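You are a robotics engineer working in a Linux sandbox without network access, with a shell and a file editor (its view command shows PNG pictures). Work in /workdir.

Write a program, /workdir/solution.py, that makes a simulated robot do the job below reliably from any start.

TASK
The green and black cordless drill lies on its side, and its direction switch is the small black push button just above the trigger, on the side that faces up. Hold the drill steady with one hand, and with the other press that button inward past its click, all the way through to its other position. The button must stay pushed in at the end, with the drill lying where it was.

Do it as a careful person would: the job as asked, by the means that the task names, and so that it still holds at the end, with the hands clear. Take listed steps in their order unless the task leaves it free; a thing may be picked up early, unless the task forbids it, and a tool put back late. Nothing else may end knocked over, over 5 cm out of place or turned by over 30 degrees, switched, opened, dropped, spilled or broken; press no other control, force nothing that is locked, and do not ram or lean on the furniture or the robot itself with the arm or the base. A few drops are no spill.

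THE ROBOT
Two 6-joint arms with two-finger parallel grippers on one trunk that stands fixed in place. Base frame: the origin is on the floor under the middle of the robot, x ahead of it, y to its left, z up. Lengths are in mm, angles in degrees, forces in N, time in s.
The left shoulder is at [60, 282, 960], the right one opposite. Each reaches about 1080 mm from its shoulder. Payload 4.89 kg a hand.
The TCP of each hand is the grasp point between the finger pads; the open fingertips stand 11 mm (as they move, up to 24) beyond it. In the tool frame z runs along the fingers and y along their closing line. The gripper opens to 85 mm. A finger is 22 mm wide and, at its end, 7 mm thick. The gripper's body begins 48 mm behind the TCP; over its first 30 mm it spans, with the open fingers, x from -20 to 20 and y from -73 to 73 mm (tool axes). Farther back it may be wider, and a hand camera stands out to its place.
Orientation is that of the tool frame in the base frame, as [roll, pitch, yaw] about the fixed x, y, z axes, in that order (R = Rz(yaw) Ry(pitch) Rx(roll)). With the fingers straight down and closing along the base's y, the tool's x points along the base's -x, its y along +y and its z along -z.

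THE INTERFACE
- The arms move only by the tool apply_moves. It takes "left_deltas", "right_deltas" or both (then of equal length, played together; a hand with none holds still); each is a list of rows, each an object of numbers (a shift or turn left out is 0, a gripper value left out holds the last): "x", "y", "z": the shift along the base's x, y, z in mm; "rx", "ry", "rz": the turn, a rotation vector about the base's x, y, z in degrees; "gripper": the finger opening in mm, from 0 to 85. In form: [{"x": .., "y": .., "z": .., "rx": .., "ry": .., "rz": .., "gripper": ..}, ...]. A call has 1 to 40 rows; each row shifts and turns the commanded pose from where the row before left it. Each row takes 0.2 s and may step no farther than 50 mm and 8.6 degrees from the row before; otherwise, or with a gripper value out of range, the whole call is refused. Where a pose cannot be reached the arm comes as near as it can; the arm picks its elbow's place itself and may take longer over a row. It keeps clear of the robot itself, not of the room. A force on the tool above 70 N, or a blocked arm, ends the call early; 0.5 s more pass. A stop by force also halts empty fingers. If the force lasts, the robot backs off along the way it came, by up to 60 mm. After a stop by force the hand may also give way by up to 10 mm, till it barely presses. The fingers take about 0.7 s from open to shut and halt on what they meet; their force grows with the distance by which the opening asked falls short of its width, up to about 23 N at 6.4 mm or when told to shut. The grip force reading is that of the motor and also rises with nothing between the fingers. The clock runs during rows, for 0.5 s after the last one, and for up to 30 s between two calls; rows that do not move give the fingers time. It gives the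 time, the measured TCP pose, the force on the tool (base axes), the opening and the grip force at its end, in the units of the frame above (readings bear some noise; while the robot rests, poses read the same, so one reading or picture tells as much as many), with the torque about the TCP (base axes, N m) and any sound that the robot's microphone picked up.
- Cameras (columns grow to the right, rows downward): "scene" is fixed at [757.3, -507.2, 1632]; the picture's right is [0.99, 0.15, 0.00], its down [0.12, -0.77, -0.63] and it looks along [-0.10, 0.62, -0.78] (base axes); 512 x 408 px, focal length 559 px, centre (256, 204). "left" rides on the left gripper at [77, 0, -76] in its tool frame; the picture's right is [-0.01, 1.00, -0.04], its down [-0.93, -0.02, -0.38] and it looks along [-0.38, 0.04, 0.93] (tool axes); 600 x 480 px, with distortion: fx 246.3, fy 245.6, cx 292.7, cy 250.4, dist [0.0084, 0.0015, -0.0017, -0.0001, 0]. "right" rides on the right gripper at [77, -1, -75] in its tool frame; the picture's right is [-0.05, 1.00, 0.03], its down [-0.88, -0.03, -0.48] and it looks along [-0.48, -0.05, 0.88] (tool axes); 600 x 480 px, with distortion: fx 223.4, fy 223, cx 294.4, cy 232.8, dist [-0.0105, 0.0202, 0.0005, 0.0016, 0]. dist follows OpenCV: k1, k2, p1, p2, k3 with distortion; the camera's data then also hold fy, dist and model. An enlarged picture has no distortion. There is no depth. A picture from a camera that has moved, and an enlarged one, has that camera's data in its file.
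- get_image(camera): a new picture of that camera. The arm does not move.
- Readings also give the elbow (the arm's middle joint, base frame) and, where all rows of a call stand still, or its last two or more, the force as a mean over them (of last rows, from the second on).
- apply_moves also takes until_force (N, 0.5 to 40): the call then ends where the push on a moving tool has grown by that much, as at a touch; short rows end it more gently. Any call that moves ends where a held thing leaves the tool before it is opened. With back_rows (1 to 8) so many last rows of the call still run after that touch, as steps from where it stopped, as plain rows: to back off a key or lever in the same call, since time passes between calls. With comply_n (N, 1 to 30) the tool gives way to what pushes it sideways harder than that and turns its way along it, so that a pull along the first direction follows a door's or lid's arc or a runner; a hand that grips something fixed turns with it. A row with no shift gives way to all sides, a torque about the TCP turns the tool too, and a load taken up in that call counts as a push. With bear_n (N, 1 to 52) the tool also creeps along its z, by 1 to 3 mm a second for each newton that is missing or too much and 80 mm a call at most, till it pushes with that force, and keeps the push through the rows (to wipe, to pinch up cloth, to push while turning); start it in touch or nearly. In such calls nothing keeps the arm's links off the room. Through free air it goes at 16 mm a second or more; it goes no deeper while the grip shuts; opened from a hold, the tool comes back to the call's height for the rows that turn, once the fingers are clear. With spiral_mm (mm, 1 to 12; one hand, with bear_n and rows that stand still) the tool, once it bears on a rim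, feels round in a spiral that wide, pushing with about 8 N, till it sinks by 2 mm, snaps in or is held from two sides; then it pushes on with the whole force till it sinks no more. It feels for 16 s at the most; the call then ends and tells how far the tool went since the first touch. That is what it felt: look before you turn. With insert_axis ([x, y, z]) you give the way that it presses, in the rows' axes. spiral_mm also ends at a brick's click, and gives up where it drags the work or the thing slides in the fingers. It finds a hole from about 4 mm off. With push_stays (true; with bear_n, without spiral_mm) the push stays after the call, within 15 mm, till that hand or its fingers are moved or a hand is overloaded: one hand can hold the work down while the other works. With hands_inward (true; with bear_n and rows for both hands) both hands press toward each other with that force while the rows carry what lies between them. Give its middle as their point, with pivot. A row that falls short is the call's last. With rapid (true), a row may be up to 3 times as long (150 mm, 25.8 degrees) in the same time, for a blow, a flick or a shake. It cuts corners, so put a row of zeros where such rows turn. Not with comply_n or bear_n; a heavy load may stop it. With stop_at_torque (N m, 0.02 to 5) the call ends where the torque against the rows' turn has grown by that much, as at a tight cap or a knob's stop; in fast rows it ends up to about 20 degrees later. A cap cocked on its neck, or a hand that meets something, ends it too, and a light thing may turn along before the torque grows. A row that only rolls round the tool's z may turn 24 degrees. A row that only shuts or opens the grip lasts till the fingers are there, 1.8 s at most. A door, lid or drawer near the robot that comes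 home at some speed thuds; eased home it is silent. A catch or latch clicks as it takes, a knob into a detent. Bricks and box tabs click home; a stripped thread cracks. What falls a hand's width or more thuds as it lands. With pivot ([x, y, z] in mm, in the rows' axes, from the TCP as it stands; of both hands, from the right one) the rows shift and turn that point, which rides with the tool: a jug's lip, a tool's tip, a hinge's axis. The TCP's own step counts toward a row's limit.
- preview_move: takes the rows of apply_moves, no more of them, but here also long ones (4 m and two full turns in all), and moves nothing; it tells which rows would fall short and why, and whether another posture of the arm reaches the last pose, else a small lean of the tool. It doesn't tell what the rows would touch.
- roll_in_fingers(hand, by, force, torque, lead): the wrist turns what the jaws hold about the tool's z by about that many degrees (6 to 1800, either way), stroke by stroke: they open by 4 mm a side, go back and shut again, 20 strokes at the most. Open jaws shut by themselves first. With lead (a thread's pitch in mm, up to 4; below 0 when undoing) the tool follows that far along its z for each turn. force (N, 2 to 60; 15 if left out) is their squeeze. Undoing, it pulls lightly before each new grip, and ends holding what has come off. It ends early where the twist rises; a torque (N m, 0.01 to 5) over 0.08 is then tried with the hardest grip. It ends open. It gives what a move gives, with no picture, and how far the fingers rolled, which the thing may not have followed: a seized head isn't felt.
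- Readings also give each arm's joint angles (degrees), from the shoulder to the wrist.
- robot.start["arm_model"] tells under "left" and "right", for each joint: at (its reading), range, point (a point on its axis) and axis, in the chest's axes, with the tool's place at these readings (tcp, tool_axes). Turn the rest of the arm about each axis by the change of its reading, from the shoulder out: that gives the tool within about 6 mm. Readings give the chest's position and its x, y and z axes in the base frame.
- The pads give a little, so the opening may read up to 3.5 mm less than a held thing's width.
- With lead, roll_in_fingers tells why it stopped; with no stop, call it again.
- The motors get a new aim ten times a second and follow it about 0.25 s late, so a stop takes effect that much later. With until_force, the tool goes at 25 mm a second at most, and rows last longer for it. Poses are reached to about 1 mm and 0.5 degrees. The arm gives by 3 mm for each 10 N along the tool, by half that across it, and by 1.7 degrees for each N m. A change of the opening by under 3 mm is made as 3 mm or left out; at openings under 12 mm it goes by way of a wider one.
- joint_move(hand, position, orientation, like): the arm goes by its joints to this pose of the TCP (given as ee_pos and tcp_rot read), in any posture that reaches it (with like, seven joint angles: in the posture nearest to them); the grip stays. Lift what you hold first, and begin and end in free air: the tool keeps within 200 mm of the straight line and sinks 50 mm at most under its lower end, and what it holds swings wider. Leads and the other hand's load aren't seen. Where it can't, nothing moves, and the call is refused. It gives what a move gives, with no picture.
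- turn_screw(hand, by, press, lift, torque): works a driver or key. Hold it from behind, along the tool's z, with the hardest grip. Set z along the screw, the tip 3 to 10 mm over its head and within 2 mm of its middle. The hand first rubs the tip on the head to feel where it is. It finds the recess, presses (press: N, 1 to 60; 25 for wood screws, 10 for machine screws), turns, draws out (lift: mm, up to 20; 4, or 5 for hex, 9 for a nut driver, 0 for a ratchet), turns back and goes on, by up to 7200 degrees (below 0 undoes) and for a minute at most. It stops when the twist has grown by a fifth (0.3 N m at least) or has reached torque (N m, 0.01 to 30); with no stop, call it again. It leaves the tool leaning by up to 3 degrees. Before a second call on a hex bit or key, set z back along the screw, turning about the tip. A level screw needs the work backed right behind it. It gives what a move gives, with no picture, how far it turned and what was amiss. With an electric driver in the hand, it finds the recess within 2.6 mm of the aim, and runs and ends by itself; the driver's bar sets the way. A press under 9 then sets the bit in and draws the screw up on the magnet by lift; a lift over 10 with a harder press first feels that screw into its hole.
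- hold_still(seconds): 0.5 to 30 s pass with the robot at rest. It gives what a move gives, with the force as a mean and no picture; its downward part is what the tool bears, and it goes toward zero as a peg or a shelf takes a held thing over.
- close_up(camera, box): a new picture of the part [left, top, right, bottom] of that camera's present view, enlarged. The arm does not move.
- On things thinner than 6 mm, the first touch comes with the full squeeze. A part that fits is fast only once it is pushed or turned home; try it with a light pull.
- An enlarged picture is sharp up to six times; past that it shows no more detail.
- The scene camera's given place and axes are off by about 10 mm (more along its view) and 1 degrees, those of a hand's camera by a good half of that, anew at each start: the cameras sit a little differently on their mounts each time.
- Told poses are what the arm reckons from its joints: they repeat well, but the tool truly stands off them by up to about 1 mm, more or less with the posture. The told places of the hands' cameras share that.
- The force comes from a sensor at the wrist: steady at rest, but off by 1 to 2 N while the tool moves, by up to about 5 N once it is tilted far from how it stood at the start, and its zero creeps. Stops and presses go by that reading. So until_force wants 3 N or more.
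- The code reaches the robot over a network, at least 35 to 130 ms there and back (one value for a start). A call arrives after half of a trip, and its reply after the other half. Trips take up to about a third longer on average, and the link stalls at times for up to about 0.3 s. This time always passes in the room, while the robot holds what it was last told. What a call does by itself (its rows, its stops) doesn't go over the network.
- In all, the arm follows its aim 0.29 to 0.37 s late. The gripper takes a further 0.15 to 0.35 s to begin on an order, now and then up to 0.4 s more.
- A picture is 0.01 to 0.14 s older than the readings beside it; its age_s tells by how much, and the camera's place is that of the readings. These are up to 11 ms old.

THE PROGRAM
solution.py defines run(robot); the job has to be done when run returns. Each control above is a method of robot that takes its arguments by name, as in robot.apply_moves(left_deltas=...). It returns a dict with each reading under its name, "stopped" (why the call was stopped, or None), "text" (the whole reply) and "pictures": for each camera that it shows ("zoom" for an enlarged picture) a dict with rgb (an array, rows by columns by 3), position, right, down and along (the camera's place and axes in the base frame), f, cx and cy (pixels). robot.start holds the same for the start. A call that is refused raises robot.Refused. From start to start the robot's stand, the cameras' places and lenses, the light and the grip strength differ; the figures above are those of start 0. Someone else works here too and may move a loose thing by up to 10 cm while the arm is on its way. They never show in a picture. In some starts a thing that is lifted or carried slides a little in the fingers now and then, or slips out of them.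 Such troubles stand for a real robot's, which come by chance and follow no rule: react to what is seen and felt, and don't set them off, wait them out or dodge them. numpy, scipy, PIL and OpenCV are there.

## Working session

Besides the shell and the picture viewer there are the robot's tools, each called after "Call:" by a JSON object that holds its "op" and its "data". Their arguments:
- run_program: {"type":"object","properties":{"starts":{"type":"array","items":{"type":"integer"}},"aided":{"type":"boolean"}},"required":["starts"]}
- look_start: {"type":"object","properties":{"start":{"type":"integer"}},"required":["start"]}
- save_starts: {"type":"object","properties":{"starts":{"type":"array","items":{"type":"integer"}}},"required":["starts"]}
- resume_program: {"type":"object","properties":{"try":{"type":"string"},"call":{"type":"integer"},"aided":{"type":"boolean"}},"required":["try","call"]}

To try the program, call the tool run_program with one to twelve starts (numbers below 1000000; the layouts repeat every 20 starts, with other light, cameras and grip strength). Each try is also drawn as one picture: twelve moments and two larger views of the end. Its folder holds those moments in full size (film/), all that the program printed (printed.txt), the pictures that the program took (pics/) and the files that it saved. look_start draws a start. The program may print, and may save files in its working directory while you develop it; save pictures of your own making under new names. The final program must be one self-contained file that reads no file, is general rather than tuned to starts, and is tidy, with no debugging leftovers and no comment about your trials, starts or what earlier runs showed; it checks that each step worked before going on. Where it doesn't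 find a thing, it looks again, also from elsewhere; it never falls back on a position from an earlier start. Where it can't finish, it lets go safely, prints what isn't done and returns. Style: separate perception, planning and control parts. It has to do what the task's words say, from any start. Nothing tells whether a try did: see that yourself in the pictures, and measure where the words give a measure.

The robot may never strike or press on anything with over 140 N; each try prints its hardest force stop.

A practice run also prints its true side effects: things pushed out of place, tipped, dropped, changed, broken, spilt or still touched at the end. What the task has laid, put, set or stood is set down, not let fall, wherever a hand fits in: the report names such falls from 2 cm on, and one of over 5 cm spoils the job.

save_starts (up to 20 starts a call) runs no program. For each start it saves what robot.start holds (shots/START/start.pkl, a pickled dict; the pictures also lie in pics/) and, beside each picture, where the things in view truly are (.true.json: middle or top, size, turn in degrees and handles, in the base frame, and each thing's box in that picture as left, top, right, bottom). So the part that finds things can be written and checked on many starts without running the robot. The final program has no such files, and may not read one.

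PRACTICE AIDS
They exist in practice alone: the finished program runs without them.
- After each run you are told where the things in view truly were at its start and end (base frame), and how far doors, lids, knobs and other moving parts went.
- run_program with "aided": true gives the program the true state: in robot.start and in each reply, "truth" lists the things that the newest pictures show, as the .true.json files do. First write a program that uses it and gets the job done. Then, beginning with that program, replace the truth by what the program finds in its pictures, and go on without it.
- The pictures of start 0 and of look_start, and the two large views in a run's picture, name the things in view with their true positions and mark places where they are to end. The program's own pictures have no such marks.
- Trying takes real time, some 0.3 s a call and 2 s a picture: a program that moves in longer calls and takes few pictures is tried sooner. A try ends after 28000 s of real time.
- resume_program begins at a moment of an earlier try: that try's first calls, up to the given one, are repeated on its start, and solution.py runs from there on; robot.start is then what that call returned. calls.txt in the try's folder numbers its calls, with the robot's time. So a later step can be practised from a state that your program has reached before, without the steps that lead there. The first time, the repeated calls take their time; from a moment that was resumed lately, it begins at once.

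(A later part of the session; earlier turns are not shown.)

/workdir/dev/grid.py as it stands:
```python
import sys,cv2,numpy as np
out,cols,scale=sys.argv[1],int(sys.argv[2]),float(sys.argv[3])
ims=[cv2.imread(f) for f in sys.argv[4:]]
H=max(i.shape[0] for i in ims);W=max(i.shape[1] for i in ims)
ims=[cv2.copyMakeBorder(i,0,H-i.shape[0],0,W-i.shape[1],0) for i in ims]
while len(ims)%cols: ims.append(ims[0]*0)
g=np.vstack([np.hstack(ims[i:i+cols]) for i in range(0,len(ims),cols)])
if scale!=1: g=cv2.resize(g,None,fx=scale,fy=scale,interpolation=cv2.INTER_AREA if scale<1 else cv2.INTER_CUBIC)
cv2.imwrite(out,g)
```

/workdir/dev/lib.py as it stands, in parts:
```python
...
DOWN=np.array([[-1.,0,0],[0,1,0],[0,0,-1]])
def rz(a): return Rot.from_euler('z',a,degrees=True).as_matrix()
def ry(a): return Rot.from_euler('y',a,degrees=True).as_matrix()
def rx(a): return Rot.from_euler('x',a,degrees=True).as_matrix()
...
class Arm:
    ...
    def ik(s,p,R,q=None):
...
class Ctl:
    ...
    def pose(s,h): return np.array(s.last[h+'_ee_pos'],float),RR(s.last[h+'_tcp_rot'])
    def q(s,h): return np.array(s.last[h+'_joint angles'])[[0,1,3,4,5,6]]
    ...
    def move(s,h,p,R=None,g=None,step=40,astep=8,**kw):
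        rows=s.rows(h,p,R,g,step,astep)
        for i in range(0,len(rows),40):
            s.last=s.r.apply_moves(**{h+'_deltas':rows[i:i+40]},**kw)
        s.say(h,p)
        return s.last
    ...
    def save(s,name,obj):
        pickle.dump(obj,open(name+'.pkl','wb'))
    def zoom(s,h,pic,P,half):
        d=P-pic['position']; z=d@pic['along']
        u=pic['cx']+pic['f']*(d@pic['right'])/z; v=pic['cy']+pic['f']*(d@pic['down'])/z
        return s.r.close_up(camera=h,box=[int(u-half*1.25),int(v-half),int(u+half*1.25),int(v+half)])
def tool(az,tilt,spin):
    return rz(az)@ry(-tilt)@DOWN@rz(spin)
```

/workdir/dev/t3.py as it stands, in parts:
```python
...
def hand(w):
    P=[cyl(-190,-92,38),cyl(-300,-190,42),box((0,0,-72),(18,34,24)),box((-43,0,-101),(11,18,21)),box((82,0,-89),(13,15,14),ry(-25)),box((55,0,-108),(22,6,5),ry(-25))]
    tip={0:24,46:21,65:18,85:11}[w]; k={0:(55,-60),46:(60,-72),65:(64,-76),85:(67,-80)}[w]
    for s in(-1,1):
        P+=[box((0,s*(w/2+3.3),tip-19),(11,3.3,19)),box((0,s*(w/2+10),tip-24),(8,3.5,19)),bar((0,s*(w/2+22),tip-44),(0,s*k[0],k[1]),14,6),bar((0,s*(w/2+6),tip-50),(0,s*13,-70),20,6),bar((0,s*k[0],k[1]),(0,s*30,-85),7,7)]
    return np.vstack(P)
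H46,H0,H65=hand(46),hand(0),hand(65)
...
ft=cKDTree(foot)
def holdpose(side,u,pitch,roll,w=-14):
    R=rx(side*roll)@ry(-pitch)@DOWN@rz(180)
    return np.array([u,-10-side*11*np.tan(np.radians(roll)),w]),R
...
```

```bash
cd /workdir; cat > dev/t6.py <<'E'
import sys; sys.path.insert(0,'dev')
from t3 import *
H85=hand(85)
def presspose(side,az,tilt,w=0):
    R=tool(-side*az,tilt,180)
    return -R@(np.array([-11,side*45.8,11]) if w else np.array([-11,0,24.])),R
L=[]
for s in range(20):
    st=pickle.load(open(f'shots/{s}/start.pkl','rb')); t=json.load(open(f'shots/{s}/pics/000_scene.true.json'))['things'][0]
    D=rz(t['yaw']+90); B=np.array(t['handles'][0])+D@np.array([58.6,10,25]); L.append((B,D))
arms={h:Arm(st,h) for h in('left','right')}
def el(h,k,p,R):
    B,D=L[k]; q=arms[h].ik(B+D@p,D@R); return 0 if q is None else q[2]
C=[(10,35),(20,35),(40,35),(55,35),(10,45),(20,45),(40,45),(55,45),(20,55),(40,55)]
print('REAR'.ljust(46),' '.join(f'{a:2d}/{t}' for a,t in C))
for spin in (0,180):
  for v,roll,pitch in [(-58,20,30),(-58,25,35),(-58,30,35),(-58,25,45),(-58,30,45),(-58,35,30)]:
    R=rz(80.5)@rx(-roll)@ry(-pitch)@DOWN@rz(spin); p=np.array([23,v,-16.])
    A=H46@R.T+p; T=cKDTree(A)
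    s=f's{spin:3d} r{roll} p{pitch} low {A[:,2].min():.0f} z{R[:,2].round(1)} e'+' '.join('%.0f'%el('right',k,p,R) for k in (3,9,7,18))
    s=s.ljust(46)
    for az,tilt in C:
        p2,R2=presspose(1,az,tilt)
        s+=f' {min(T.query(H0@R2.T+p2+(0,0,dz))[0].min() for dz in (-6,10,30)):5.0f}'
    print(s)
for k in(13,17,10,6,18): print(str(k).ljust(46),' '.join('%5.0f'%el('left',k,presspose(1,*c)[0]+(0,0,30),presspose(1,*c)[1]) for c in C))
for w in (0,85):
 for side in (1,-1):
  C=[(10,35),(30,35),(45,35),(60,35),(75,35),(30,45),(45,45),(60,45),(75,45)]
  print(f'HANDLE cam below {side} {w}'.ljust(36),' '.join(f'{a:2d}/{t}' for a,t in C))
  for u,pitch,roll in [(-50,30,10),(-50,30,20),(-54,25,20),(-58,25,20),(-58,30,20),(-60,35,20)]:
    p,R=holdpose(side,u,pitch,roll); R=R@rz(180); A=H46@R.T+p; T=cKDTree(A)
    s=f'u{u} p{pitch} r{roll:2d} foot {ft.query(A)[0].min():2.0f}/{ft.query(H65@R.T+p)[0].min():2.0f} e{el(("left","right")[side==1],(13,3)[side==1],p,R):3.0f}'.ljust(36)
    for az,tilt in C:
        p2,R2=presspose(side,az,tilt,w)
        s+=f' {min(T.query((H85 if w else H0)@R2.T+p2+(0,0,dz))[0].min() for dz in (-6,10,30)):5.0f}'
    print(s)
E
python3 dev/t6.py
```

```text
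REAR                                           10/35 20/35 40/35 55/35 10/45 20/45 40/45 55/45 20/55 40/55
s  0 r20 p30 low -48 z[ 0.4  0.4 -0.8] e7 0 20 34     1     9    22    29     8    16    30    32    24    33
s  0 r25 p35 low -50 z[ 0.4  0.5 -0.7] e22 21 29 40     2     9    27    32     9    19    35    35    26    37
s  0 r30 p35 low -51 z[ 0.5  0.5 -0.7] e28 27 33 43     1    10    24    33     5    14    33    36    23    38
s  0 r25 p45 low -49 z[ 0.4  0.6 -0.6] e22 20 29 40    15    24    38    37    20    32    40    39    39    40
s  0 r30 p45 low -50 z[ 0.5  0.6 -0.6] e27 25 32 43    16    24    39    38    19    29    41    40    36    42
s  0 r35 p30 low -52 z[ 0.6  0.4 -0.7] e32 32 36 46     1     2    16    27     1     6    23    35    12    31
s180 r20 p30 low -48 z[ 0.4  0.4 -0.8] e7 3 20 34     0     0     1     1     1     1     3     7     6     9
s180 r25 p35 low -50 z[ 0.4  0.5 -0.7] e22 21 29 40     1     0     1     5     0     1     3    11     2     9
s180 r30 p35 low -51 z[ 0.5  0.5 -0.7] e28 27 33 43     0     0     1     3     0     1     1    11     0     7
s180 r25 p45 low -49 z[ 0.4  0.6 -0.6] e22 20 29 40     1     1    13    24     0     5    21    30    12    27
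s180 r30 p45 low -50 z[ 0.5  0.6 -0.6] e27 25 32 43     0     1    10    22     1     0    18    30     8    26
s180 r35 p30 low -52 z[ 0.6  0.4 -0.7] e32 32 36 46     0     0     0     1     0     1     1     2     0     1
13                                                 0     0     0     0    10    17    14     0    30    28
17                                                 0     0     0     0    11    18    15     0    31    29
10                                                24    28    26    17    38    41    40    34    48    47
6                                                 27    30    28    18    40    43    41    34    49    48
18                                                35    37    35    27    46    48    46    40    54    52
HANDLE cam below 1 0                 10/35 30/35 45/35 60/35 75/35 30/45 45/45 60/45 75/45
u-50 p30 r10 foot  6/ 6 e 41             0     0     1     1     1     0     0     0     0
u-50 p30 r20 foot  6/ 6 e 46             0     1     1     1     1     0     0     0     1
u-54 p25 r20 foot 13/13 e 43             1     1     0     1     1     0     0     0     0
u-58 p25 r20 foot 12/16 e 45             0     1     1     1     1     0     0     0     2
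u-58 p30 r20 foot  9/12 e 49             0     0     0     2     3     0     1     1     5
u-60 p35 r20 foot  7/ 8 e 53             1     1     5     5    10     0     1     1    10
HANDLE cam below -1 0                10/35 30/35 45/35 60/35 75/35 30/45 45/45 60/45 75/45
u-50 p30 r10 foot  5/ 5 e 18             0     0     0     0     0     0     0     0     1
u-50 p30 r20 foot  4/ 4 e 28             0     0     1     1     1     0     0     0     1
u-54 p25 r20 foot  9/ 7 e 23             0     0     0     0     1     0     0     0     1
u-58 p25 r20 foot  5/ 4 e 26             0     0     0     1     1     0     0     0     0
u-58 p30 r20 foot  3/ 1 e 32             0     0     0     1     3     0     1     1     1
u-60 p35 r20 foot  0/ 1 e 37             0     0     0     1    10     0     0     1     3
HANDLE cam below 1 85                10/35 30/35 45/35 60/35 75/35 30/45 45/45 60/45 75/45
u-50 p30 r10 foot  6/ 6 e 41             0     4    11    11    15     1     2     6    15
u-50 p30 r20 foot  6/ 6 e 46             7     9     8    10    16     1     1     7    13
u-54 p25 r20 foot 13/13 e 43             5     8     9    11    18     1     1     8    15
u-58 p25 r20 foot 12/16 e 45             8    12    12    15    22     1     3    12    19
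u-58 p30 r20 foot  9/12 e 49            10    15    15    18    24     3     6    14    21
u-60 p35 r20 foot  7/ 8 e 53            13    20    19    22    27     9    11    17    25
HANDLE cam below -1 85               10/35 30/35 45/35 60/35 75/35 30/45 45/45 60/45 75/45
u-50 p30 r10 foot  5/ 5 e 18             0     0     1     6    13     0     1     7    12
u-50 p30 r20 foot  4/ 4 e 28             0     3    10    12    14     1     0     4    11
u-54 p25 r20 foot  9/ 7 e 23             0     2     8    12    15     1     0     5    12
u-58 p25 r20 foot  5/ 4 e 26             1     3    11    16    19     1     3     9    16
u-58 p30 r20 foot  3/ 1 e 32             0     6    16    19    21     2     6    11    19
u-60 p35 r20 foot  0/ 1 e 37             1    11    22    23    26     9    11    15    24
```

```bash
cd /workdir; cat dev/lib.py > solution.py; cat >> solution.py <<'E'
def run(robot):
    c=Ctl(robot)
    c.say=lambda *a: None
    def drill(tr):
        t=[t for t in tr if t['name']=='cordless drill']
        if not t: return None
        t=t[0]; D=rz(t['yaw']+90)
        return np.array(t['handles'][0])+D@np.array([58.6,10,25]),D
    B,D=drill(robot.start['truth'])
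    B0=B.copy()
    out={}
    def keep(name,h,r):
        out[name]=dict(pic=list(r['pictures'].values())[0],truth=r.get('truth'),pose=c.pose(h),hand=h)
    def tips(h,name):
        p,R=c.pose(h)
        g=robot.get_image(camera=h); keep(name+'_wide',h,g)
        keep(name+'_tips',h,c.zoom(h,g['pictures'][h],p+R@np.array([11,0,3]),48))
        return g
    h='left' if B[1]>0 else 'right'
    o='right' if h=='left' else 'left'
    side=1 if h=='left' else -1
    R=tool(0,22,180)
    c.move(h,np.array([800,0,1040.]),R,0)
    g=tips(h,'over')
    B,D=drill(g['truth']) or (B,D)
    camt=R.T@(g['pictures'][h]['position']-c.pose(h)[0])
    for k,dv in enumerate((45,-45)):
        R=D@tool(0,35,180)
        c.move(h,B+D@np.array([-15,dv*side,190])-R@camt,R,85)
        g=robot.get_image(camera=h)
        keep(f'stereo{k}',h,c.zoom(h,g['pictures'][h],B+D@np.array([15,-8,0]),66))
        B,D=drill(g['truth']) or (B,D)
    R=D@tool(-side*45,35,180)
    c.move(h,B-R@np.array([-11,0,24])+(0,0,30),R,85)
    g=robot.get_image(camera=h)
    keep('hover',h,c.zoom(h,g['pictures'][h],B+D@np.array([15,-8,0]),90))
    c.move(h,np.array([700,side*300,1050.]))
    R=D@rx(15*side)@ry(-35)@DOWN@rz(180)
    c.move(o,B+D@np.array([-56,-12,-14])-R[:,2]*40+(0,0,90),R,0)
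    g=tips(o,'hold')
    keep('holdview',o,c.zoom(o,g['pictures'][o],B+D@np.array([15,-8,0]),66))
    B,D=drill(g['truth']) or (B,D)
    print('moved',(B-B0).round(),[t for t in g['truth'] if 'switch' in t['name']])
    c.save('data',out)
E
```

```text
(no output)
```

Call:
{"op": "run_program", "data": {"starts": [1,2,3], "aided": true}}

```text
start 1: the program ran to its end; ended at 17 s after 17 calls; force stops 0; side effects: none; picture: runs/006_start1/film.png
truly, at the start (base frame, mm): cordless drill middle [854.0, 130.0, 824.0], turned -84.0 degrees
truly, at the end (base frame, mm): cordless drill middle [854.0, 130.0, 824.0], turned -84.0 degrees; drill direction switch middle [896.0, 141.0, 825.0], slid to 3.0 (shut -3.0, open 3.0); drill trigger middle [880.0, 161.0, 822.0], slid to -0.0 (shut 0.0, open 8.0); drill torque collar middle [928.0, 183.0, 823.0], turned to 288.0 degrees (shut 0.0, open 288.0); drill battery middle [758.0, 151.0, 819.0], turned -84.0 degrees; drill speed slider middle [957.0, 144.0, 823.0], slid to 0.0 (shut 0.0, open 10.0); black cash book cover middle [822.0, 186.0, 791.0], turned to -0.0 degrees (shut 0.0, open 175.0); black cash book middle [822.0, 185.0, 788.0], turned -84.0 degrees; patterned exercise book cover middle [902.0, 190.0, 796.0], turned to -0.0 degrees (shut 0.0, open 175.0); patterned exercise book middle [902.0, 189.0, 794.0], turned -81.0 degrees; chuck sleeve middle [930.0, 214.0, 823.0], turned to 0.0 degrees (shut 0.0, open 180.0); stapled order booklet middle [906.0, 161.0, 784.0], turned -78.0 degrees; drill chuck middle [931.0, 218.0, 823.0], turned to -0.0 degrees (shut 0.0, open 360.0); paper receipt middle [975.0, 201.0, 798.0], its own corners [[948.0, 241.0, 797.0], [956.0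, 157.0, 797.0], [1002.0, 161.0, 798.0], [993.0, 246.0, 798.0]], 100% lying open; small tape roll middle [997.0, 4.0, 792.0], turned -35.0 degrees; white paper sheet middle [1059.0, 156.0, 822.0], its own corners [[976.0, 146.0, 823.0], [1018.0, 84.0, 822.0], [1143.0, 167.0, 821.0], [1101.0, 229.0, 821.0]], 100% lying open
truly, parts that move: drill trigger slides from 0 (shut) to 8 (open) mm: -0 at the start, -0 to -0 on the way, -0 at the end; drill speed slider slides from 0 (shut) to 10 (open) mm: 0 at the start, 0 to 0 on the way, 0 at the end; black cash book cover turns from 0 (shut) to 175 (open) degrees: -0 at the start, -0 to -0 on the way, -0 at the end; drill torque collar turns from 0 (shut) to 288 (open) degrees: 288 at the start, 288 to 288 on the way, 288 at the end; patterned exercise book cover turns from 0 (shut) to 175 (open) degrees: -0 at the start, -0 to -0 on the way, -0 at the end; chuck sleeve turns from 0 (shut) to 180 (open) degrees: 0 at the start, 0 to 0 on the way, 0 at the end; drill direction switch slides from -3 (shut) to 3 (open) mm: 3 at the start, 3 to 3 on the way, 3 at the end; drill chuck turns from 0 (shut) to 360 (open) degrees: -0 at the start, -0 to -0 on the way, -0 at the end
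moved [0. 0. 0.] [{'name': 'drill direction switch', 'centre': [896.0, 141.0, 825.0], 'handles': [[895.0, 141.0, 846.0], [896.0, 141.0, 803.0]], 'moves': 'slides', 'axis': [-0.02, 0.0, 1.0], 'now': 3.0, 'shut_open': [-3.0, 3.0]}]

start 2: the program ran to its end; ended at 18 s after 17 calls; force stops 1, the hardest at 82 N; side effects: none; picture: runs/006_start2/film.png
truly, at the start (base frame, mm): cordless drill middle [922.0, 50.0, 809.0], turned -89.0 degrees
truly, at the end (base frame, mm): cordless drill middle [922.0, 50.0, 809.0], turned -89.0 degrees; drill direction switch middle [964.0, 57.0, 810.0], slid to 3.0 (shut -3.0, open 3.0); drill trigger middle [951.0, 79.0, 807.0], slid to -0.0 (shut 0.0, open 8.0); drill torque collar middle [1000.0, 97.0, 807.0], turned to 288.0 degrees (shut 0.0, open 288.0); black cash book cover middle [898.0, 107.0, 777.0], turned to -0.0 degrees (shut 0.0, open 175.0); chuck sleeve middle [1005.0, 127.0, 807.0], turned to 0.0 degrees (shut 0.0, open 180.0); patterned exercise book cover middle [972.0, 104.0, 781.0], turned to -0.0 degrees (shut 0.0, open 175.0); drill chuck middle [1006.0, 130.0, 807.0], turned to 0.0 degrees (shut 0.0, open 360.0); black cash book middle [898.0, 105.0, 774.0], turned -89.0 degrees; patterned exercise book middle [972.0, 102.0, 779.0], turned -86.0 degrees; drill battery middle [827.0, 79.0, 806.0], turned -89.0 degrees; drill speed slider middle [1025.0, 55.0, 808.0], slid to 0.0 (shut 0.0, open 10.0); stapled order booklet middle [981.0, 74.0, 771.0], turned -83.0 degrees; paper receipt middle [1053.0, 108.0, 782.0], its own corners [[1029.0, 150.0, 782.0], [1030.0, 65.0, 782.0], [1076.0, 66.0, 782.0], [1075.0, 151.0, 782.0]], 100% lying open; small tape roll middle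 [1060.0, -30.0, 779.0], turned -89.0 degrees; white paper sheet middle [1133.0, 56.0, 807.0], its own corners [[1049.0, 53.0, 806.0], [1085.0, -13.0, 806.0], [1216.0, 59.0, 806.0], [1180.0, 125.0, 806.0]], 100% lying open
truly, parts that move: drill trigger slides from 0 (shut) to 8 (open) mm: -0 at the start, -0 to -0 on the way, -0 at the end; black cash book cover turns from 0 (shut) to 175 (open) degrees: -0 at the start, -0 to -0 on the way, -0 at the end; drill torque collar turns from 0 (shut) to 288 (open) degrees: 288 at the start, 288 to 288 on the way, 288 at the end; patterned exercise book cover turns from 0 (shut) to 175 (open) degrees: -0 at the start, -0 to -0 on the way, -0 at the end; chuck sleeve turns from 0 (shut) to 180 (open) degrees: 0 at the start, 0 to 0 on the way, 0 at the end; drill direction switch slides from -3 (shut) to 3 (open) mm: 3 at the start, 3 to 3 on the way, 3 at the end; drill chuck turns from 0 (shut) to 360 (open) degrees: 0 at the start, 0 to 0 on the way, 0 at the end; drill speed slider slides from 0 (shut) to 10 (open) mm: 0 at the start, 0 to 0 on the way, 0 at the end
moved [0. 0. 0.] [{'name': 'drill direction switch', 'centre': [964.0, 57.0, 810.0], 'handles': [[964.0, 57.0, 832.0], [964.0, 57.0, 789.0]], 'moves': 'slides', 'axis': [-0.01, 0.0, 1.0], 'now': 3.0, 'shut_open': [-3.0, 3.0]}]

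start 3: the program ran to its end; ended at 18 s after 17 calls; force stops 0; side effects: none; picture: runs/006_start3/film.png
truly, at the start (base frame, mm): cordless drill middle [920.0, 77.0, 820.0], turned -85.0 degrees
truly, at the end (base frame, mm): cordless drill middle [920.0, 77.0, 820.0], turned -85.0 degrees; drill direction switch middle [961.0, 88.0, 821.0], slid to 3.0 (shut -3.0, open 3.0); drill trigger middle [947.0, 108.0, 817.0], slid to -0.0 (shut 0.0, open 8.0); drill battery middle [824.0, 100.0, 816.0], turned -85.0 degrees; drill torque collar middle [995.0, 129.0, 818.0], turned to 288.0 degrees (shut 0.0, open 288.0); black cash book cover middle [891.0, 129.0, 788.0], turned to -0.0 degrees (shut 0.0, open 175.0); black cash book middle [891.0, 128.0, 785.0], turned -85.0 degrees; patterned exercise book cover middle [963.0, 132.0, 792.0], turned to -0.0 degrees (shut 0.0, open 175.0); patterned exercise book middle [963.0, 130.0, 790.0], turned -82.0 degrees; drill speed slider middle [1022.0, 89.0, 818.0], slid to 0.0 (shut 0.0, open 10.0); chuck sleeve middle [998.0, 160.0, 818.0], turned to 0.0 degrees (shut 0.0, open 180.0); drill chuck middle [998.0, 164.0, 818.0], turned to 0.0 degrees (shut 0.0, open 360.0); stapled order booklet middle [979.0, 105.0, 782.0], turned -79.0 degrees; paper receipt middle [1048.0, 145.0, 792.0], its own corners [[1022.0, 185.0, 792.0], [1029.0, 100.0, 792.0], [1075.0, 104.0, 792.0], [1068.0, 189.0, 792.0]], 100% lying open; small tape roll middle [1050.0, -30.0, 790.0], turned -134.0 degrees; white paper sheet middle [1131.0, 98.0, 815.0], its own corners [[1048.0, 89.0, 815.0], [1089.0, 26.0, 815.0], [1215.0, 107.0, 815.0], [1174.0, 170.0, 815.0]], 100% lying open
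truly, parts that move: drill trigger slides from 0 (shut) to 8 (open) mm: -0 at the start, -0 to -0 on the way, -0 at the end; black cash book cover turns from 0 (shut) to 175 (open) degrees: -0 at the start, -0 to -0 on the way, -0 at the end; drill torque collar turns from 0 (shut) to 288 (open) degrees: 288 at the start, 288 to 288 on the way, 288 at the end; patterned exercise book cover turns from 0 (shut) to 175 (open) degrees: -0 at the start, -0 to -0 on the way, -0 at the end; chuck sleeve turns from 0 (shut) to 180 (open) degrees: 0 at the start, 0 to 0 on the way, 0 at the end; drill direction switch slides from -3 (shut) to 3 (open) mm: 3 at the start, 3 to 3 on the way, 3 at the end; drill speed slider slides from 0 (shut) to 10 (open) mm: 0 at the start, 0 to 0 on the way, 0 at the end; drill chuck turns from 0 (shut) to 360 (open) degrees: 0 at the start, 0 to 0 on the way, 0 at the end
moved [0. 0. 0.] [{'name': 'drill direction switch', 'centre': [961.0, 88.0, 821.0], 'handles': [[961.0, 88.0, 842.0], [962.0, 88.0, 799.0]], 'moves': 'slides', 'axis': [-0.01, 0.0, 1.0], 'now': 3.0, 'shut_open': [-3.0, 3.0]}]
```

```bash
cd /workdir; cat runs/006_start2/calls.txt | tr '\n' ';'; python3 - <<'E'
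import pickle,numpy as np
d=pickle.load(open('runs/006_start2/data.pkl','rb'))
for k,v in d.items(): print(k,v['hand'],v['pose'][0],v['pose'][1][:,2].round(2),v['pose'][1][:,0].round(2))
E
cd runs/006_start2/film; python3 ../../../dev/grid.py ../../../dev/a.png 4 0.8 *.png
```

```text
1 5.6 s apply_moves;2 5.7 s get_image;3 5.8 s close_up;4 7.8 s apply_moves;5 8.0 s get_image;6 8.1 s close_up;7 9.5 s apply_moves;8 9.6 s get_image;9 9.7 s close_up;10 10.9 s apply_moves;11 11.0 s get_image;12 11.2 s close_up;13 12.3 s apply_moves;14 17.7 s apply_moves;15 17.8 s get_image;16 18.0 s close_up;17 18.2 s close_up;over_wide left [ 801.1    0.  1039. ] [ 0.38 -0.   -0.93] [0.93 0.   0.38]
over_tips left [ 801.1    0.  1039. ] [ 0.38 -0.   -0.93] [0.93 0.   0.38]
stereo0 left [930.2  96.5 912.3] [ 0.57  0.01 -0.82] [0.82 0.02 0.57]
stereo1 left [931.6   6.5 911.2] [ 0.57  0.01 -0.82] [0.82 0.01 0.58]
hover left [940.   21.9 904.5] [ 0.54 -0.11 -0.84] [ 0.82 -0.17  0.55]
hold_wide right [860.   17.1 957. ] [ 0.54  0.25 -0.8 ] [ 0.84 -0.26  0.48]
hold_tips right [860.   17.1 957. ] [ 0.54  0.25 -0.8 ] [ 0.84 -0.26  0.48]
holdview right [860.   17.1 957. ] [ 0.54  0.25 -0.8 ] [ 0.84 -0.26  0.48]
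```

View /workdir/dev/a.png

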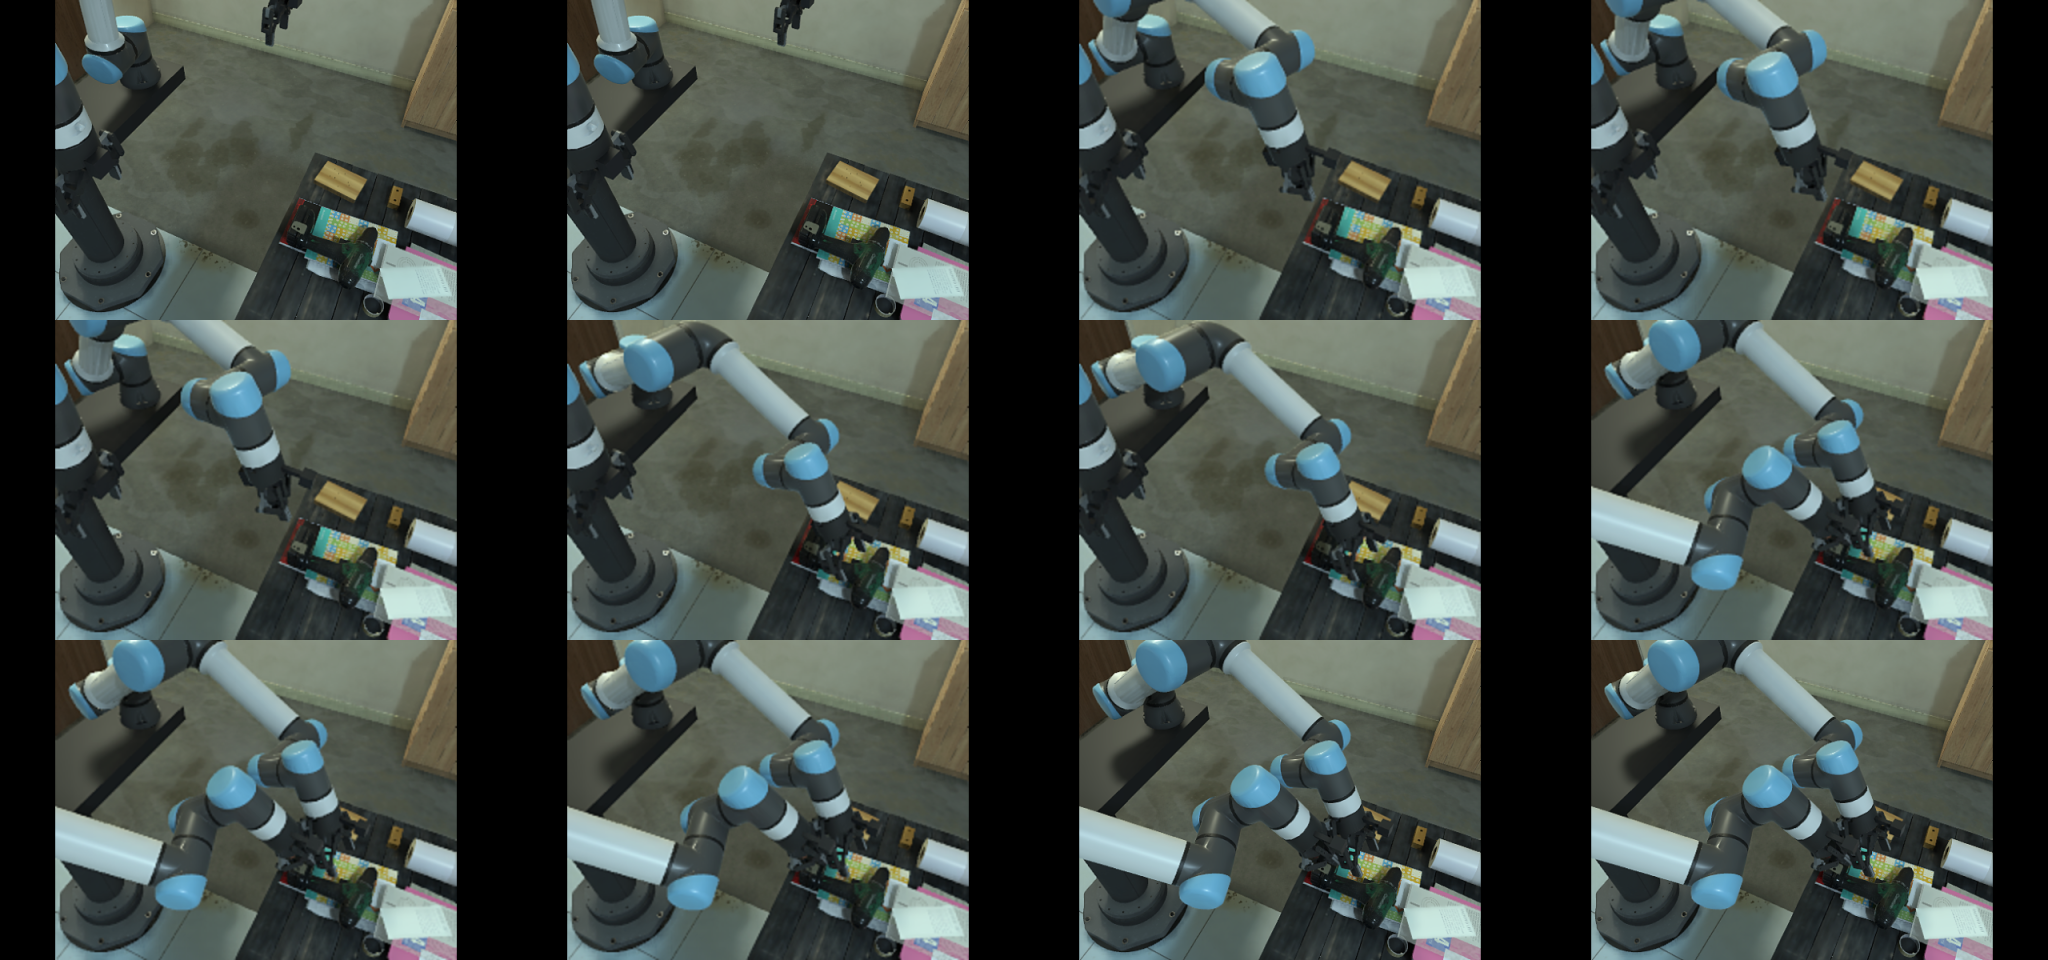

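```bash
cd /workdir; cat > dev/head.py <<'E'
"""Hold a cordless drill with the right hand and push its direction switch through with the left.

Lengths are in mm, angles in degrees, forces in N. The drill's own frame has its origin on top of
the raised button, u along the handle toward the motor, v toward the chuck and w up.
"""
from typing import NamedTuple

import cv2
import numpy as np
from scipy.optimize import minimize
from scipy.spatial.transform import Rotation

PRESSER, HOLDER = "left", "right"
UP = np.array([0.0, 0.0, 1.0])


class Trouble(Exception):
    """A step did not work."""


class Pose(NamedTuple):
    """A place and an orientation in the base frame."""
    pos: np.ndarray
    rot: np.ndarray

    def at(self, local):
        return self.pos + np.asarray(local, float) @ self.rot.T

    def shifted(self, by):
        return Pose(self.pos + by, self.rot)


def turn(axes, *angles):
    return Rotation.from_euler(axes, angles if len(angles) > 1 else angles[0], degrees=True).as_matrix()


def from_rotvec(vector):
    return cv2.Rodrigues(np.radians(vector))[0]


def to_rotvec(rot):
    return Rotation.from_matrix(rot).as_rotvec(degrees=True)


E
cat > dev/plan.py <<'E'
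# ---------------------------------------------------------------------------------------------
# Planning
# ---------------------------------------------------------------------------------------------

FINGERS_DOWN = np.diag([-1.0, 1.0, -1.0])
PRESS_EDGE = np.array([-11.0, 0.0, 24.0])   # lowest edge of the shut, leaning fingers (tool frame)
PRESS_AIM = np.array([-0.5, 0.0, 0.0])      # where that edge meets the button (drill frame)
GRIP_POINT = np.array([23.0, -60.0, -16.0])  # rear of the motor housing (drill frame)
MOTOR_HEADING = 80.5                        # direction of the motor's axis, from u
GRIP_OPENING = 78
GRIP_WIDTHS = (38, 60)
GRIP_APPROACH = 55
HOVER = 20
VIEW_HEIGHT = 175
MIN_ELBOW_BEND = 12
MIN_GAP = 6
JOINTS = [0, 1, 3, 4, 5, 6]


class Arm:
    """Kinematics and bulk of one arm."""

    def __init__(self, start, hand):
        model = start["arm_model"][hand]
        chest, axes = np.array(start["chest position"]), np.array(start["chest axes"])
        self.rest = np.array(model["at"])[JOINTS]
        self.limits = np.array(model["range"])[JOINTS] + [2, -2]
        self.limits[2, 0] = MIN_ELBOW_BEND
        self.points = chest + np.array(model["point"])[JOINTS] @ axes
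        self.axes = np.array(model["axis"])[JOINTS] @ axes
        self.axes /= np.linalg.norm(self.axes, axis=1, keepdims=True)
        self.tool = Pose(chest + np.array(model["tcp"]) @ axes, (np.array(model["tool_axes"]) @ axes).T)
        self.roll_sense = np.sign(self.axes[5] @ self.tool.rot[:, 2])

    def forward(self, joints):
        """The tool's pose, and a point on each joint's axis with its direction."""
        chain, points, axes = Pose(np.zeros(3), np.eye(3)), [], []
        for axis, point, angle in zip(self.axes, self.points, joints - self.rest):
            points.append(chain.at(point))
            axes.append(chain.rot @ axis)
            step = from_rotvec(axis * angle)
            chain = Pose(chain.at(point - step @ point), chain.rot @ step)
        return Pose(chain.at(self.tool.pos), chain.rot @ self.tool.rot), np.array(points), np.array(axes)

    def solve(self, pose, seed=None):
        """Joint angles for a pose, or None. With a seed, they go on from it without a jump."""
        joints = np.array(self.rest if seed is None else seed, float)
        for _ in range(80):
            tool, points, axes = self.forward(joints)
            error = np.r_[pose.pos - tool.pos, 200 * np.radians(to_rotvec(pose.rot @ tool.rot.T))]
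            if np.linalg.norm(error) < 0.1:
                if seed is None:
                    joints[5] = (joints[5] + 180) % 360 - 180
                inside = np.all(joints >= self.limits[:, 0]) and np.all(joints <= self.limits[:, 1])
                return joints if inside else None
            jacobian = np.vstack([np.cross(axes, tool.pos - points).T, 200 * axes.T])
            step = np.degrees(np.linalg.solve(jacobian.T @ jacobian + 25 * np.eye(6), jacobian.T @ error))
            joints += step * min(1, 20 / np.abs(step).max())
            joints[2] = max(joints[2], 3)
        return None

    def elbow_bend(self, poses):
        """The least bend of the elbow over these poses; 0 if one of them is out of reach."""
        return min(0 if joints is None else joints[2] for joints in map(self.solve, poses))

    def bulk(self, joints, opening):
        """Balls (x, y, z, radius) that cover the hand, its camera, the wrist and the forearm."""
        tool, points, _ = self.forward(joints)
        half, tip = opening / 2, 24 - 13 * (opening / 85) ** 2
        balls = [(0, 0, -60, 26), (82, 0, -89, 22), (55, 0, -108, 12), (-43, 0, -90, 22), (-43, 0, -112, 22)]
        balls += [(0, 0, z, 40) for z in (-105, -135, -165, -200)]
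        for side in (-1, 1):
            balls += [(0, side * (half + 3), tip - 8, 12), (0, side * (half + 8), tip - 28, 14),
                      (0, side * 15, -80, 26)]
            link = np.linspace((half + 22, tip - 46), (54 + half / 4, -60 - half / 2), 3)
            balls += [(0, side * y, z, 15) for y, z in link]
        balls = np.array(balls, float)
        links = np.vstack([np.linspace(points[i], points[i + 1], n) for i, n in ((2, 8), (3, 4), (4, 3))])
        return np.vstack([np.c_[tool.at(balls[:, :3]), balls[:, 3]], np.c_[links, np.full(len(links), 55)]])


def gap_between(balls, others):
    spans = np.linalg.norm(balls[:, None, :3] - others[None, :, :3], axis=2)
    return (spans - balls[:, None, 3] - others[None, :, 3]).min()


def straight_path(arm, joints, start, goal, opening, obstacle, step):
    """Poses along a straight line; the wrist rolls the way round that its range allows."""
    end = arm.solve(goal)
    if end is None:
        raise Trouble("a pose is out of reach")
    normal = np.cross(start.rot[:, 2], goal.rot[:, 2])
    sine = np.linalg.norm(normal)
    swing = normal / (sine + 1e-12) * np.degrees(np.arctan2(sine, start.rot[:, 2] @ goal.rot[:, 2]))
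    roll = to_rotvec((from_rotvec(swing) @ start.rot).T @ goal.rot)[2]
    roll += 360 * round((arm.roll_sense * (end[5] - joints[5]) - roll) / 360)
    shift = goal.pos - start.pos
    count = int(max(np.linalg.norm(shift) / step, np.hypot(np.linalg.norm(swing), roll) / 8)) + 1
    least_gap = min(MIN_GAP, gap_between(arm.bulk(joints, opening), obstacle) - 1)
    path = []
    for part in np.linspace(0, 1, count + 1)[1:]:
        pose = Pose(start.pos + part * shift, from_rotvec(part * swing) @ start.rot @ turn("z", part * roll))
        joints = arm.solve(pose, joints)
        if joints is None:
            raise Trouble("a path leaves the arm's reach")
        if gap_between(arm.bulk(joints, opening), obstacle) < least_gap:
            raise Trouble("a path comes too near the other arm")
        path.append(pose)
    return path


def leaning(heading, lean):
    """Fingers leaning from the vertical toward a heading, with the camera on their upper side."""
    return turn("ZY", heading, -lean) @ FINGERS_DOWN @ turn("z", 180)


def press_pose(drill, rot, height):
    return Pose(drill.at(PRESS_AIM) + height * UP - rot @ PRESS_EDGE, rot)


def view_poses(drill, rot, camera_mount):
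    """Tool poses that put the camera over the button, the last on the side away from the holder."""
    across = rot[:, 1] * np.sign(rot[:, 1] @ drill.rot[:, 1])
    over = drill.pos + VIEW_HEIGHT * UP - 25 * np.cross(across, UP) - rot @ camera_mount
    return [Pose(over + side * across, rot) for side in (-45, 45)]


def backed_off(pose, by):
    return pose.shifted(-by * pose.rot[:, 2])


class Plan(NamedTuple):
    """Orientations of the two tools in the drill's frame."""
    press_rot: np.ndarray
    grip_rot: np.ndarray

    def press(self, drill, height=0.0):
        return press_pose(drill, drill.rot @ self.press_rot, height)

    def views(self, drill, camera_mount):
        return view_poses(drill, drill.rot @ self.press_rot, camera_mount)

    def grip(self, drill):
        return Pose(drill.at(GRIP_POINT), drill.rot @ self.grip_rot)


def make_plan(arms, drill, camera_mount):
    """The most upright pair of hands that both reach with ease and keep well apart."""
    presser, holder = arms[PRESSER], arms[HOLDER]
    presses = [leaning(heading, lean) for lean in (35, 40, 45, 50, 55, 60) for heading in (-50, -42)]
    grips = [turn("ZXY", MOTOR_HEADING, -roll, -pitch) @ FINGERS_DOWN
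             for roll in (20, 25, 30, 35, 40) for pitch in (42,)]

    def first_within_reach(arm, options, poses_of):
        bends = []
        for option in options:
            bends.append(arm.elbow_bend(poses_of(Plan(option, option))))
            if bends[-1] >= 25:
                return option
        if max(bends) == 0:
            raise Trouble("the drill is out of reach")
        return options[int(np.argmax(bends))]

    plan = Plan(first_within_reach(presser, presses, lambda p: [p.press(drill, HOVER), *p.views(drill, camera_mount)]),
                first_within_reach(holder, grips, lambda p: [p.grip(drill)]))
    return plan


E
cat > dev/ctl.py <<'E'
# ---------------------------------------------------------------------------------------------
# Control
# ---------------------------------------------------------------------------------------------

TOUCH_FORCE = 1.2
MAX_PUSH = 45
FULL_STROKE = 5.0


class Hands:
    """Moves the arms and checks that they arrive."""

    def __init__(self, robot):
        self.robot = robot
        self.state = robot.start
        self.arms = {hand: Arm(robot.start, hand) for hand in (PRESSER, HOLDER)}

    def pose(self, hand):
        return Pose(np.array(self.state[hand + "_ee_pos"], float), turn("xyz", *self.state[hand + "_tcp_rot"]))

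    def joints(self, hand):
        return np.array(self.state[hand + "_joint angles"], float)[JOINTS]

    def width(self, hand):
        return self.state[hand + "_width"]

    def force(self, hand):
        return np.array(self.state[hand + "_ft_force"], float)

    def heard_click(self):
        return "click" in str(self.state.get("heard", ""))

    def play(self, hand, rows, **options):
        for first in range(0, len(rows), 40):
            self.state = self.robot.apply_moves(**{hand + "_deltas": rows[first:first + 40]}, **options)
            if self.state["stopped"]:
                raise Trouble(f"the {hand} arm was stopped: {self.state['stopped']}")

    def set_opening(self, hand, opening):
        self.play(hand, [{"gripper": opening}])

    def step_down(self, hand, by):
        self.play(hand, [{"z": -by}, {}, {}])

    def move(self, hand, goal, opening=None, step=35, **options):
        other = HOLDER if hand == PRESSER else PRESSER
        obstacle = self.arms[other].bulk(self.joints(other), self.width(other))
        last = self.pose(hand)
        widest = max(self.width(hand), opening or 0)
        rows = []
        for pose in straight_path(self.arms[hand], self.joints(hand), last, goal, widest, obstacle, step):
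            change = np.r_[pose.pos - last.pos, to_rotvec(pose.rot @ last.rot.T)]
            rows.append(dict(zip(("x", "y", "z", "rx", "ry", "rz"), change.tolist())))
            last = pose
        if opening is not None:
            rows[0]["gripper"] = opening
        self.play(hand, rows + [{}, {}], **options)
        now = self.pose(hand)
        if DEV: print(hand, self.state['t'], 'err', (now.pos - goal.pos).round(1), to_rotvec(now.rot @ goal.rot.T).round(1), 'q', self.joints(hand)[[2, 5]], 'gap', round(gap_between(self.arms[hand].bulk(self.joints(hand), self.width(hand)), obstacle)), 'F', self.force(hand))
        if np.linalg.norm(now.pos - goal.pos) > 5 or np.linalg.norm(to_rotvec(now.rot @ goal.rot.T)) > 3:
            raise Trouble(f"the {hand} arm did not arrive")


E
cat > dev/main_aided.py <<'E'
DEV = True
import pickle
def project(pic, P):
    d = P - pic['position']; z = d @ pic['along']
    return pic['cx'] + pic['f'] * (d @ pic['right']) / z, pic['cy'] + pic['f'] * (d @ pic['down']) / z, z

def run(robot):
    H = Hands(robot)
    out = {}
    def drill_of(tr, old=None):
        t = [t for t in tr if t['name'] == 'cordless drill']
        if not t: return old
        D = turn('z', t[0]['yaw'] + 90)
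        b = [t for t in tr if t['name'] == 'drill direction switch']
        if b: return Pose(np.array(b[0]['handles'][0]), D)
        return Pose(np.array(t[0]['handles'][0]) + D @ np.array([58.6, 10, 25]), D)
    def keep(name, r):
        out[name] = dict(pic=list(r['pictures'].values())[0], truth=r.get('truth'), pose=tuple(H.pose('left')))
        pickle.dump(out, open('data.pkl', 'wb'))
        return r
    cam0 = robot.start['pictures']['left']; p0 = H.pose('left')
    mount = p0.rot.T @ (cam0['position'] - p0.pos)
    def cam():
        p = H.pose('left'); Q = p.rot @ p0.rot.T
        return dict(cam0, position=p.at(mount), **{k: Q @ cam0[k] for k in ('right', 'down', 'along')})
    def zoom(name, P, half):
        u, v, z = project(cam(), P); h = half * cam0['f'] / z
        return keep(name, robot.close_up(camera='left', box=[int(u - 1.25 * h), int(v - h), int(u + 1.25 * h), int(v + h)]))
    drill = d0 = drill_of(robot.start['truth'])
    R = leaning(-45, 25)
    H.move('left', Pose(np.array([790, 40, 1180]) - R @ mount, R), 0)
    g = keep('over', robot.get_image(camera='left'))
    zoom('tips', H.pose('left').at([11, 0, 3]), 21)
    drill = drill_of(g['truth'], drill)
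    zoom('overzoom', drill.at([15, -10, 0]), 70)
    plan = make_plan(H.arms, drill, mount)
    print('lean', np.degrees(np.arccos(-plan.press_rot[2, 2])).round(), plan.grip_rot[:, 2].round(2))
    for k, v in enumerate(plan.views(drill, mount)):
        H.move('left', v, 85)
        drill = drill_of(zoom(f'view{k}', drill.at([15, -10, 0]), 52)['truth'], drill)
    grip = plan.grip(drill)
    H.move('right', backed_off(grip, GRIP_APPROACH).shifted(UP * 120 - [60, 60, 0]), GRIP_OPENING)
    H.move('right', backed_off(grip, GRIP_APPROACH))
    drill = drill_of(zoom('pre', drill.at([15, -10, 0]), 52)['truth'], drill)
    print('moved', (drill.pos - d0.pos).round())
    grip = plan.grip(drill)
    H.move('right', grip, step=5, until_force=6)
    H.set_opening('right', 0)
    H.state = robot.hold_still(seconds=0.6)
    print('grip', H.width('right'), H.state['right_grasp_force'], H.force('right'), H.state['right_wrist_torque'])
    d1 = drill_of(zoom('held', drill.at([15, -10, 0]), 52)['truth'], drill)
    print('shift', d1.pos - drill.pos); drill = d1
    H.move('left', plan.press(drill, 35), 0)
    H.move('left', plan.press(drill, 4), step=8, until_force=5)
    robot.close_up(camera='scene', box=[0, 100, 385, 408] if robot.start['pictures']['scene']['right'][0] < 0 else [200, 160, 512, 408])
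    f0 = H.force('left'); log = []; n = 0
    for i in range(45):
        H.step_down('left', 1); n += 1
        z = H.pose('left').at(PRESS_EDGE)[2] - drill.pos[2]; f = (H.force('left') - f0)[2]
        log.append(f'{z:.1f}/{f:.1f}' + ('c' if H.heard_click() else ''))
        if z < -5 and f > 10 or f > 30: break
    print(' '.join(log))
    H.play('left', [{'z': n / 3}] * 3)
    H.move('left', plan.press(drill, 35))
    H.move('left', plan.views(drill, mount)[1], 85)
    zoom('after', drill.at([15, -10, 0]), 52)
    H.set_opening('right', GRIP_OPENING)
    H.move('right', backed_off(grip, GRIP_APPROACH), step=10)
E
cat dev/head.py dev/plan.py dev/ctl.py dev/main_aided.py > solution.py; python3 - <<'E'
import pickle,json,time,numpy as np
from solution import *
for s in (0,3,7,9,13,17,18,1):
    st=pickle.load(open(f'shots/{s}/start.pkl','rb')); t=json.load(open(f'shots/{s}/pics/000_scene.true.json'))['things'][0]
    D=turn('z',t['yaw']+90); d=Pose(np.array(t['handles'][0])+D@np.array([58.6,10,25]),D); arms={h:Arm(st,h) for h in('left','right')}
    t0=time.time(); m=np.array([77,0,-76.]); p=make_plan(arms,d,m)
    hb=arms['right'].bulk(arms['right'].solve(p.grip(d)),75)
    print(s,np.degrees(np.arccos(-p.press_rot[2,2])).round(),p.press_rot[:,2].round(2),p.grip_rot[:,2].round(2),[round(gap_between(hb,arms['left'].bulk(arms['left'].solve(x),w))) for x,w in [(p.press(d,-6),0),(p.press(d,35),85),(p.views(d,m)[1],85)]],arms['left'].solve(p.press(d)).round(),round(time.time()-t0,2))
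E
```

```text
0 35.0 [ 0.37 -0.44 -0.82] [ 0.36  0.62 -0.7 ] [38, 28, 82] [ 11.  59.  57. 145.  70. 149.] 0.02
3 35.0 [ 0.37 -0.44 -0.82] [ 0.48  0.6  -0.64] [42, 20, 78] [  7.  61.  52. 141.  69. 147.] 0.02
7 35.0 [ 0.37 -0.44 -0.82] [ 0.42  0.61 -0.67] [40, 24, 80] [  8.  65.  46. 139.  68. 146.] 0.02
9 35.0 [ 0.37 -0.44 -0.82] [ 0.48  0.6  -0.64] [42, 20, 78] [  7.  60.  53. 143.  70. 149.] 0.05Traceback (most recent call last):
  File "<stdin>", line 6, in <module>
  File "/workdir/solution.py", line 208, in make_plan
    plan = Plan(first_within_reach(presser, presses, lambda p: [p.press(drill, HOVER), *p.views(drill, camera_mount)]),
                ~~~~~~~~~~~~~~~~~~^^^^^^^^^^^^^^^^^^^^^^^^^^^^^^^^^^^^^^^^^^^^^^^^^^^^^^^^^^^^^^^^^^^^^^^^^^^^^^^^^^^^
  File "/workdir/solution.py", line 205, in first_within_reach
    raise Trouble("the drill is out of reach")
solution.Trouble: the drill is out of reach
```

Call:
{"op": "run_program", "data": {"starts": [0], "aided": true}}

```text
start 0: the program ran to its end; ended at 61 s after 41 calls; force stops 0; side effects: none; picture: runs/007_start0/film.png
truly, at the start (base frame, mm): cordless drill middle [881.0, 24.0, 811.0], turned -87.0 degrees; scrap backing board middle [813.0, 243.0, 781.0], turned -17.0 degrees; drill battery middle [785.0, 48.0, 808.0], turned -87.0 degrees
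truly, at the end (base frame, mm): cordless drill middle [886.0, 24.0, 811.0], turned -86.0 degrees; drill direction switch middle [928.0, 34.0, 806.0], slid to -3.0 (shut -3.0, open 3.0); chuck sleeve middle [964.0, 107.0, 809.0], turned to 1.5 degrees (shut 0.0, open 180.0); drill chuck middle [964.0, 110.0, 810.0], turned to -0.9 degrees (shut 0.0, open 360.0); drill torque collar middle [961.0, 76.0, 809.0], turned to 288.0 degrees (shut 0.0, open 288.0); drill trigger middle [913.0, 55.0, 809.0], slid to -0.0 (shut 0.0, open 8.0); small tape roll middle [1021.0, -78.0, 781.0], turned -98.0 degrees; patterned exercise book cover middle [925.0, 77.0, 783.0], turned to -0.0 degrees (shut 0.0, open 175.0); drill speed slider middle [989.0, 36.0, 810.0], slid to 0.0 (shut 0.0, open 10.0); patterned exercise book middle [925.0, 76.0, 781.0], turned -83.0 degrees; paper receipt middle [995.0, 89.0, 784.0], its own corners [[970.0, 130.0, 784.0], [975.0, 45.0, 784.0], [1021.0, 48.0, 784.0], [1015.0, 133.0, 784.0]], 100% lying open; stapled order booklet middle [925.0, 50.0, 773.0], turned -80.0 degrees; black cash book cover middle [846.0, 76.0, 780.0], turned to -0.0 degrees (shut 0.0, open 175.0); black cash book middle [847.0, 75.0, 776.0], turned -86.0 degrees; drill battery middle [790.0, 47.0, 808.0], turned -86.0 degrees; sanded wooden disc middle [973.0, -227.0, 775.0], turned -36.0 degrees
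truly, parts that move: drill trigger slides from 0 (shut) to 8 (open) mm: -0 at the start, -0 to -0 on the way, -0 at the end; black cash book cover turns from 0 (shut) to 175 (open) degrees: -0 at the start, -0 to -0 on the way, -0 at the end; drill torque collar turns from 0 (shut) to 288 (open) degrees: 288 at the start, 288 to 288 on the way, 288 at the end; chuck sleeve turns from 0 (shut) to 180 (open) degrees: 1.5 at the start, 1.5 to 1.5 on the way, 1.5 at the end; drill chuck turns from 0 (shut) to 360 (open) degrees: -0.9 at the start, -0.9 to -0.9 on the way, -0.9 at the end; patterned exercise book cover turns from 0 (shut) to 175 (open) degrees: -0 at the start, -0 to -0 on the way, -0 at the end; drill direction switch slides from -3 (shut) to 3 (open) mm: 3 at the start, -3 to 3 on the way, -3 at the end; drill speed slider slides from 0 (shut) to 10 (open) mm: 0 at the start, 0 to 0 on the way, 0 at the end
left 4.8 err [ 0.3 -0.4 -0.7] [-0.1 -0.   0.1] q [ 72.7 150.4] gap 279 F [ 0.2 -0.5 -0.5]
lean 35.0 [ 0.36  0.62 -0.7 ]
left 7.7 err [-0.3  0.1  0.5] [ 0.4 -0.1  0. ] q [ 70.3 149.9] gap 330 F [ 1.1 -0.6 -0.1]
left 9.6 err [-0.  -0.2 -0.3] [-0.1 -0.  -0.1] q [ 59.4 145. ] gap 405 F [ 0.7 -0.8 -0.8]
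right 13.6 err [-1.1 -0.  -0.8] [ 0.   0.2 -0.1] q [ 72.8 -80.8] gap 157 F [-1.4 -0.2 -0.9]
right 15.8 err [-0.1  0.3  1. ] [ 0.1 -0.1 -0. ] q [ 56.8 -76.2] gap 107 F [-0.9 -0.5  0. ]
moved [ 0. -0.  0.]
right 19.6 err [ 0.2  0.1 -0.5] [ 0.1 -0.2 -0.1] q [ 47.6 -73.7] gap 83 F [-1.  -0.1 -0.3]
grip 53.5 22.7 [-2.  -0.3 -0.6] [-0.01, -0.18, -0.01]
shift [4. 1. 0.]
left 25.5 err [ 0.1  0.2 -0.3] [-0.   0.3  0.1] q [ 55.2 151.2] gap 46 F [ 0.6 -0.6 -0.6]
left 28.0 err [0.3 0.2 0. ] [ 0.1 -0.1  0.1] q [ 56.4 151.1] gap 44 F [ 0.6 -0.7 -0.2]
3.0/-0.1 2.1/-0.6 0.9/0.2 -0.3/-0.3 -1.1/0.3 -1.2/2.3 -1.4/3.6 -4.0/0.9c -4.0/2.4 -4.2/3.7 -7.1/0.9c -7.2/2.5 -7.2/4.0 -7.3/5.5 -7.3/7.0 -7.4/8.5 -7.5/10.4
left 55.0 err [0.5 0.9 0. ] [ 0.  -0.2 -0.4] q [ 55.5 150.6] gap 46 F [ 0.8 -0.3 -1. ]
left 56.6 err [ 0.7 -0.7 -0.4] [-0.1  0.1  0.1] q [ 59.4 147.3] gap 81 F [ 0.7 -1.4 -0.3]
right 60.8 err [-1.  -0.5  0.5] [ 0.1 -0.1 -0. ] q [ 56.9 -76.3] gap 107 F [-0.5  0.  -0.9]
```

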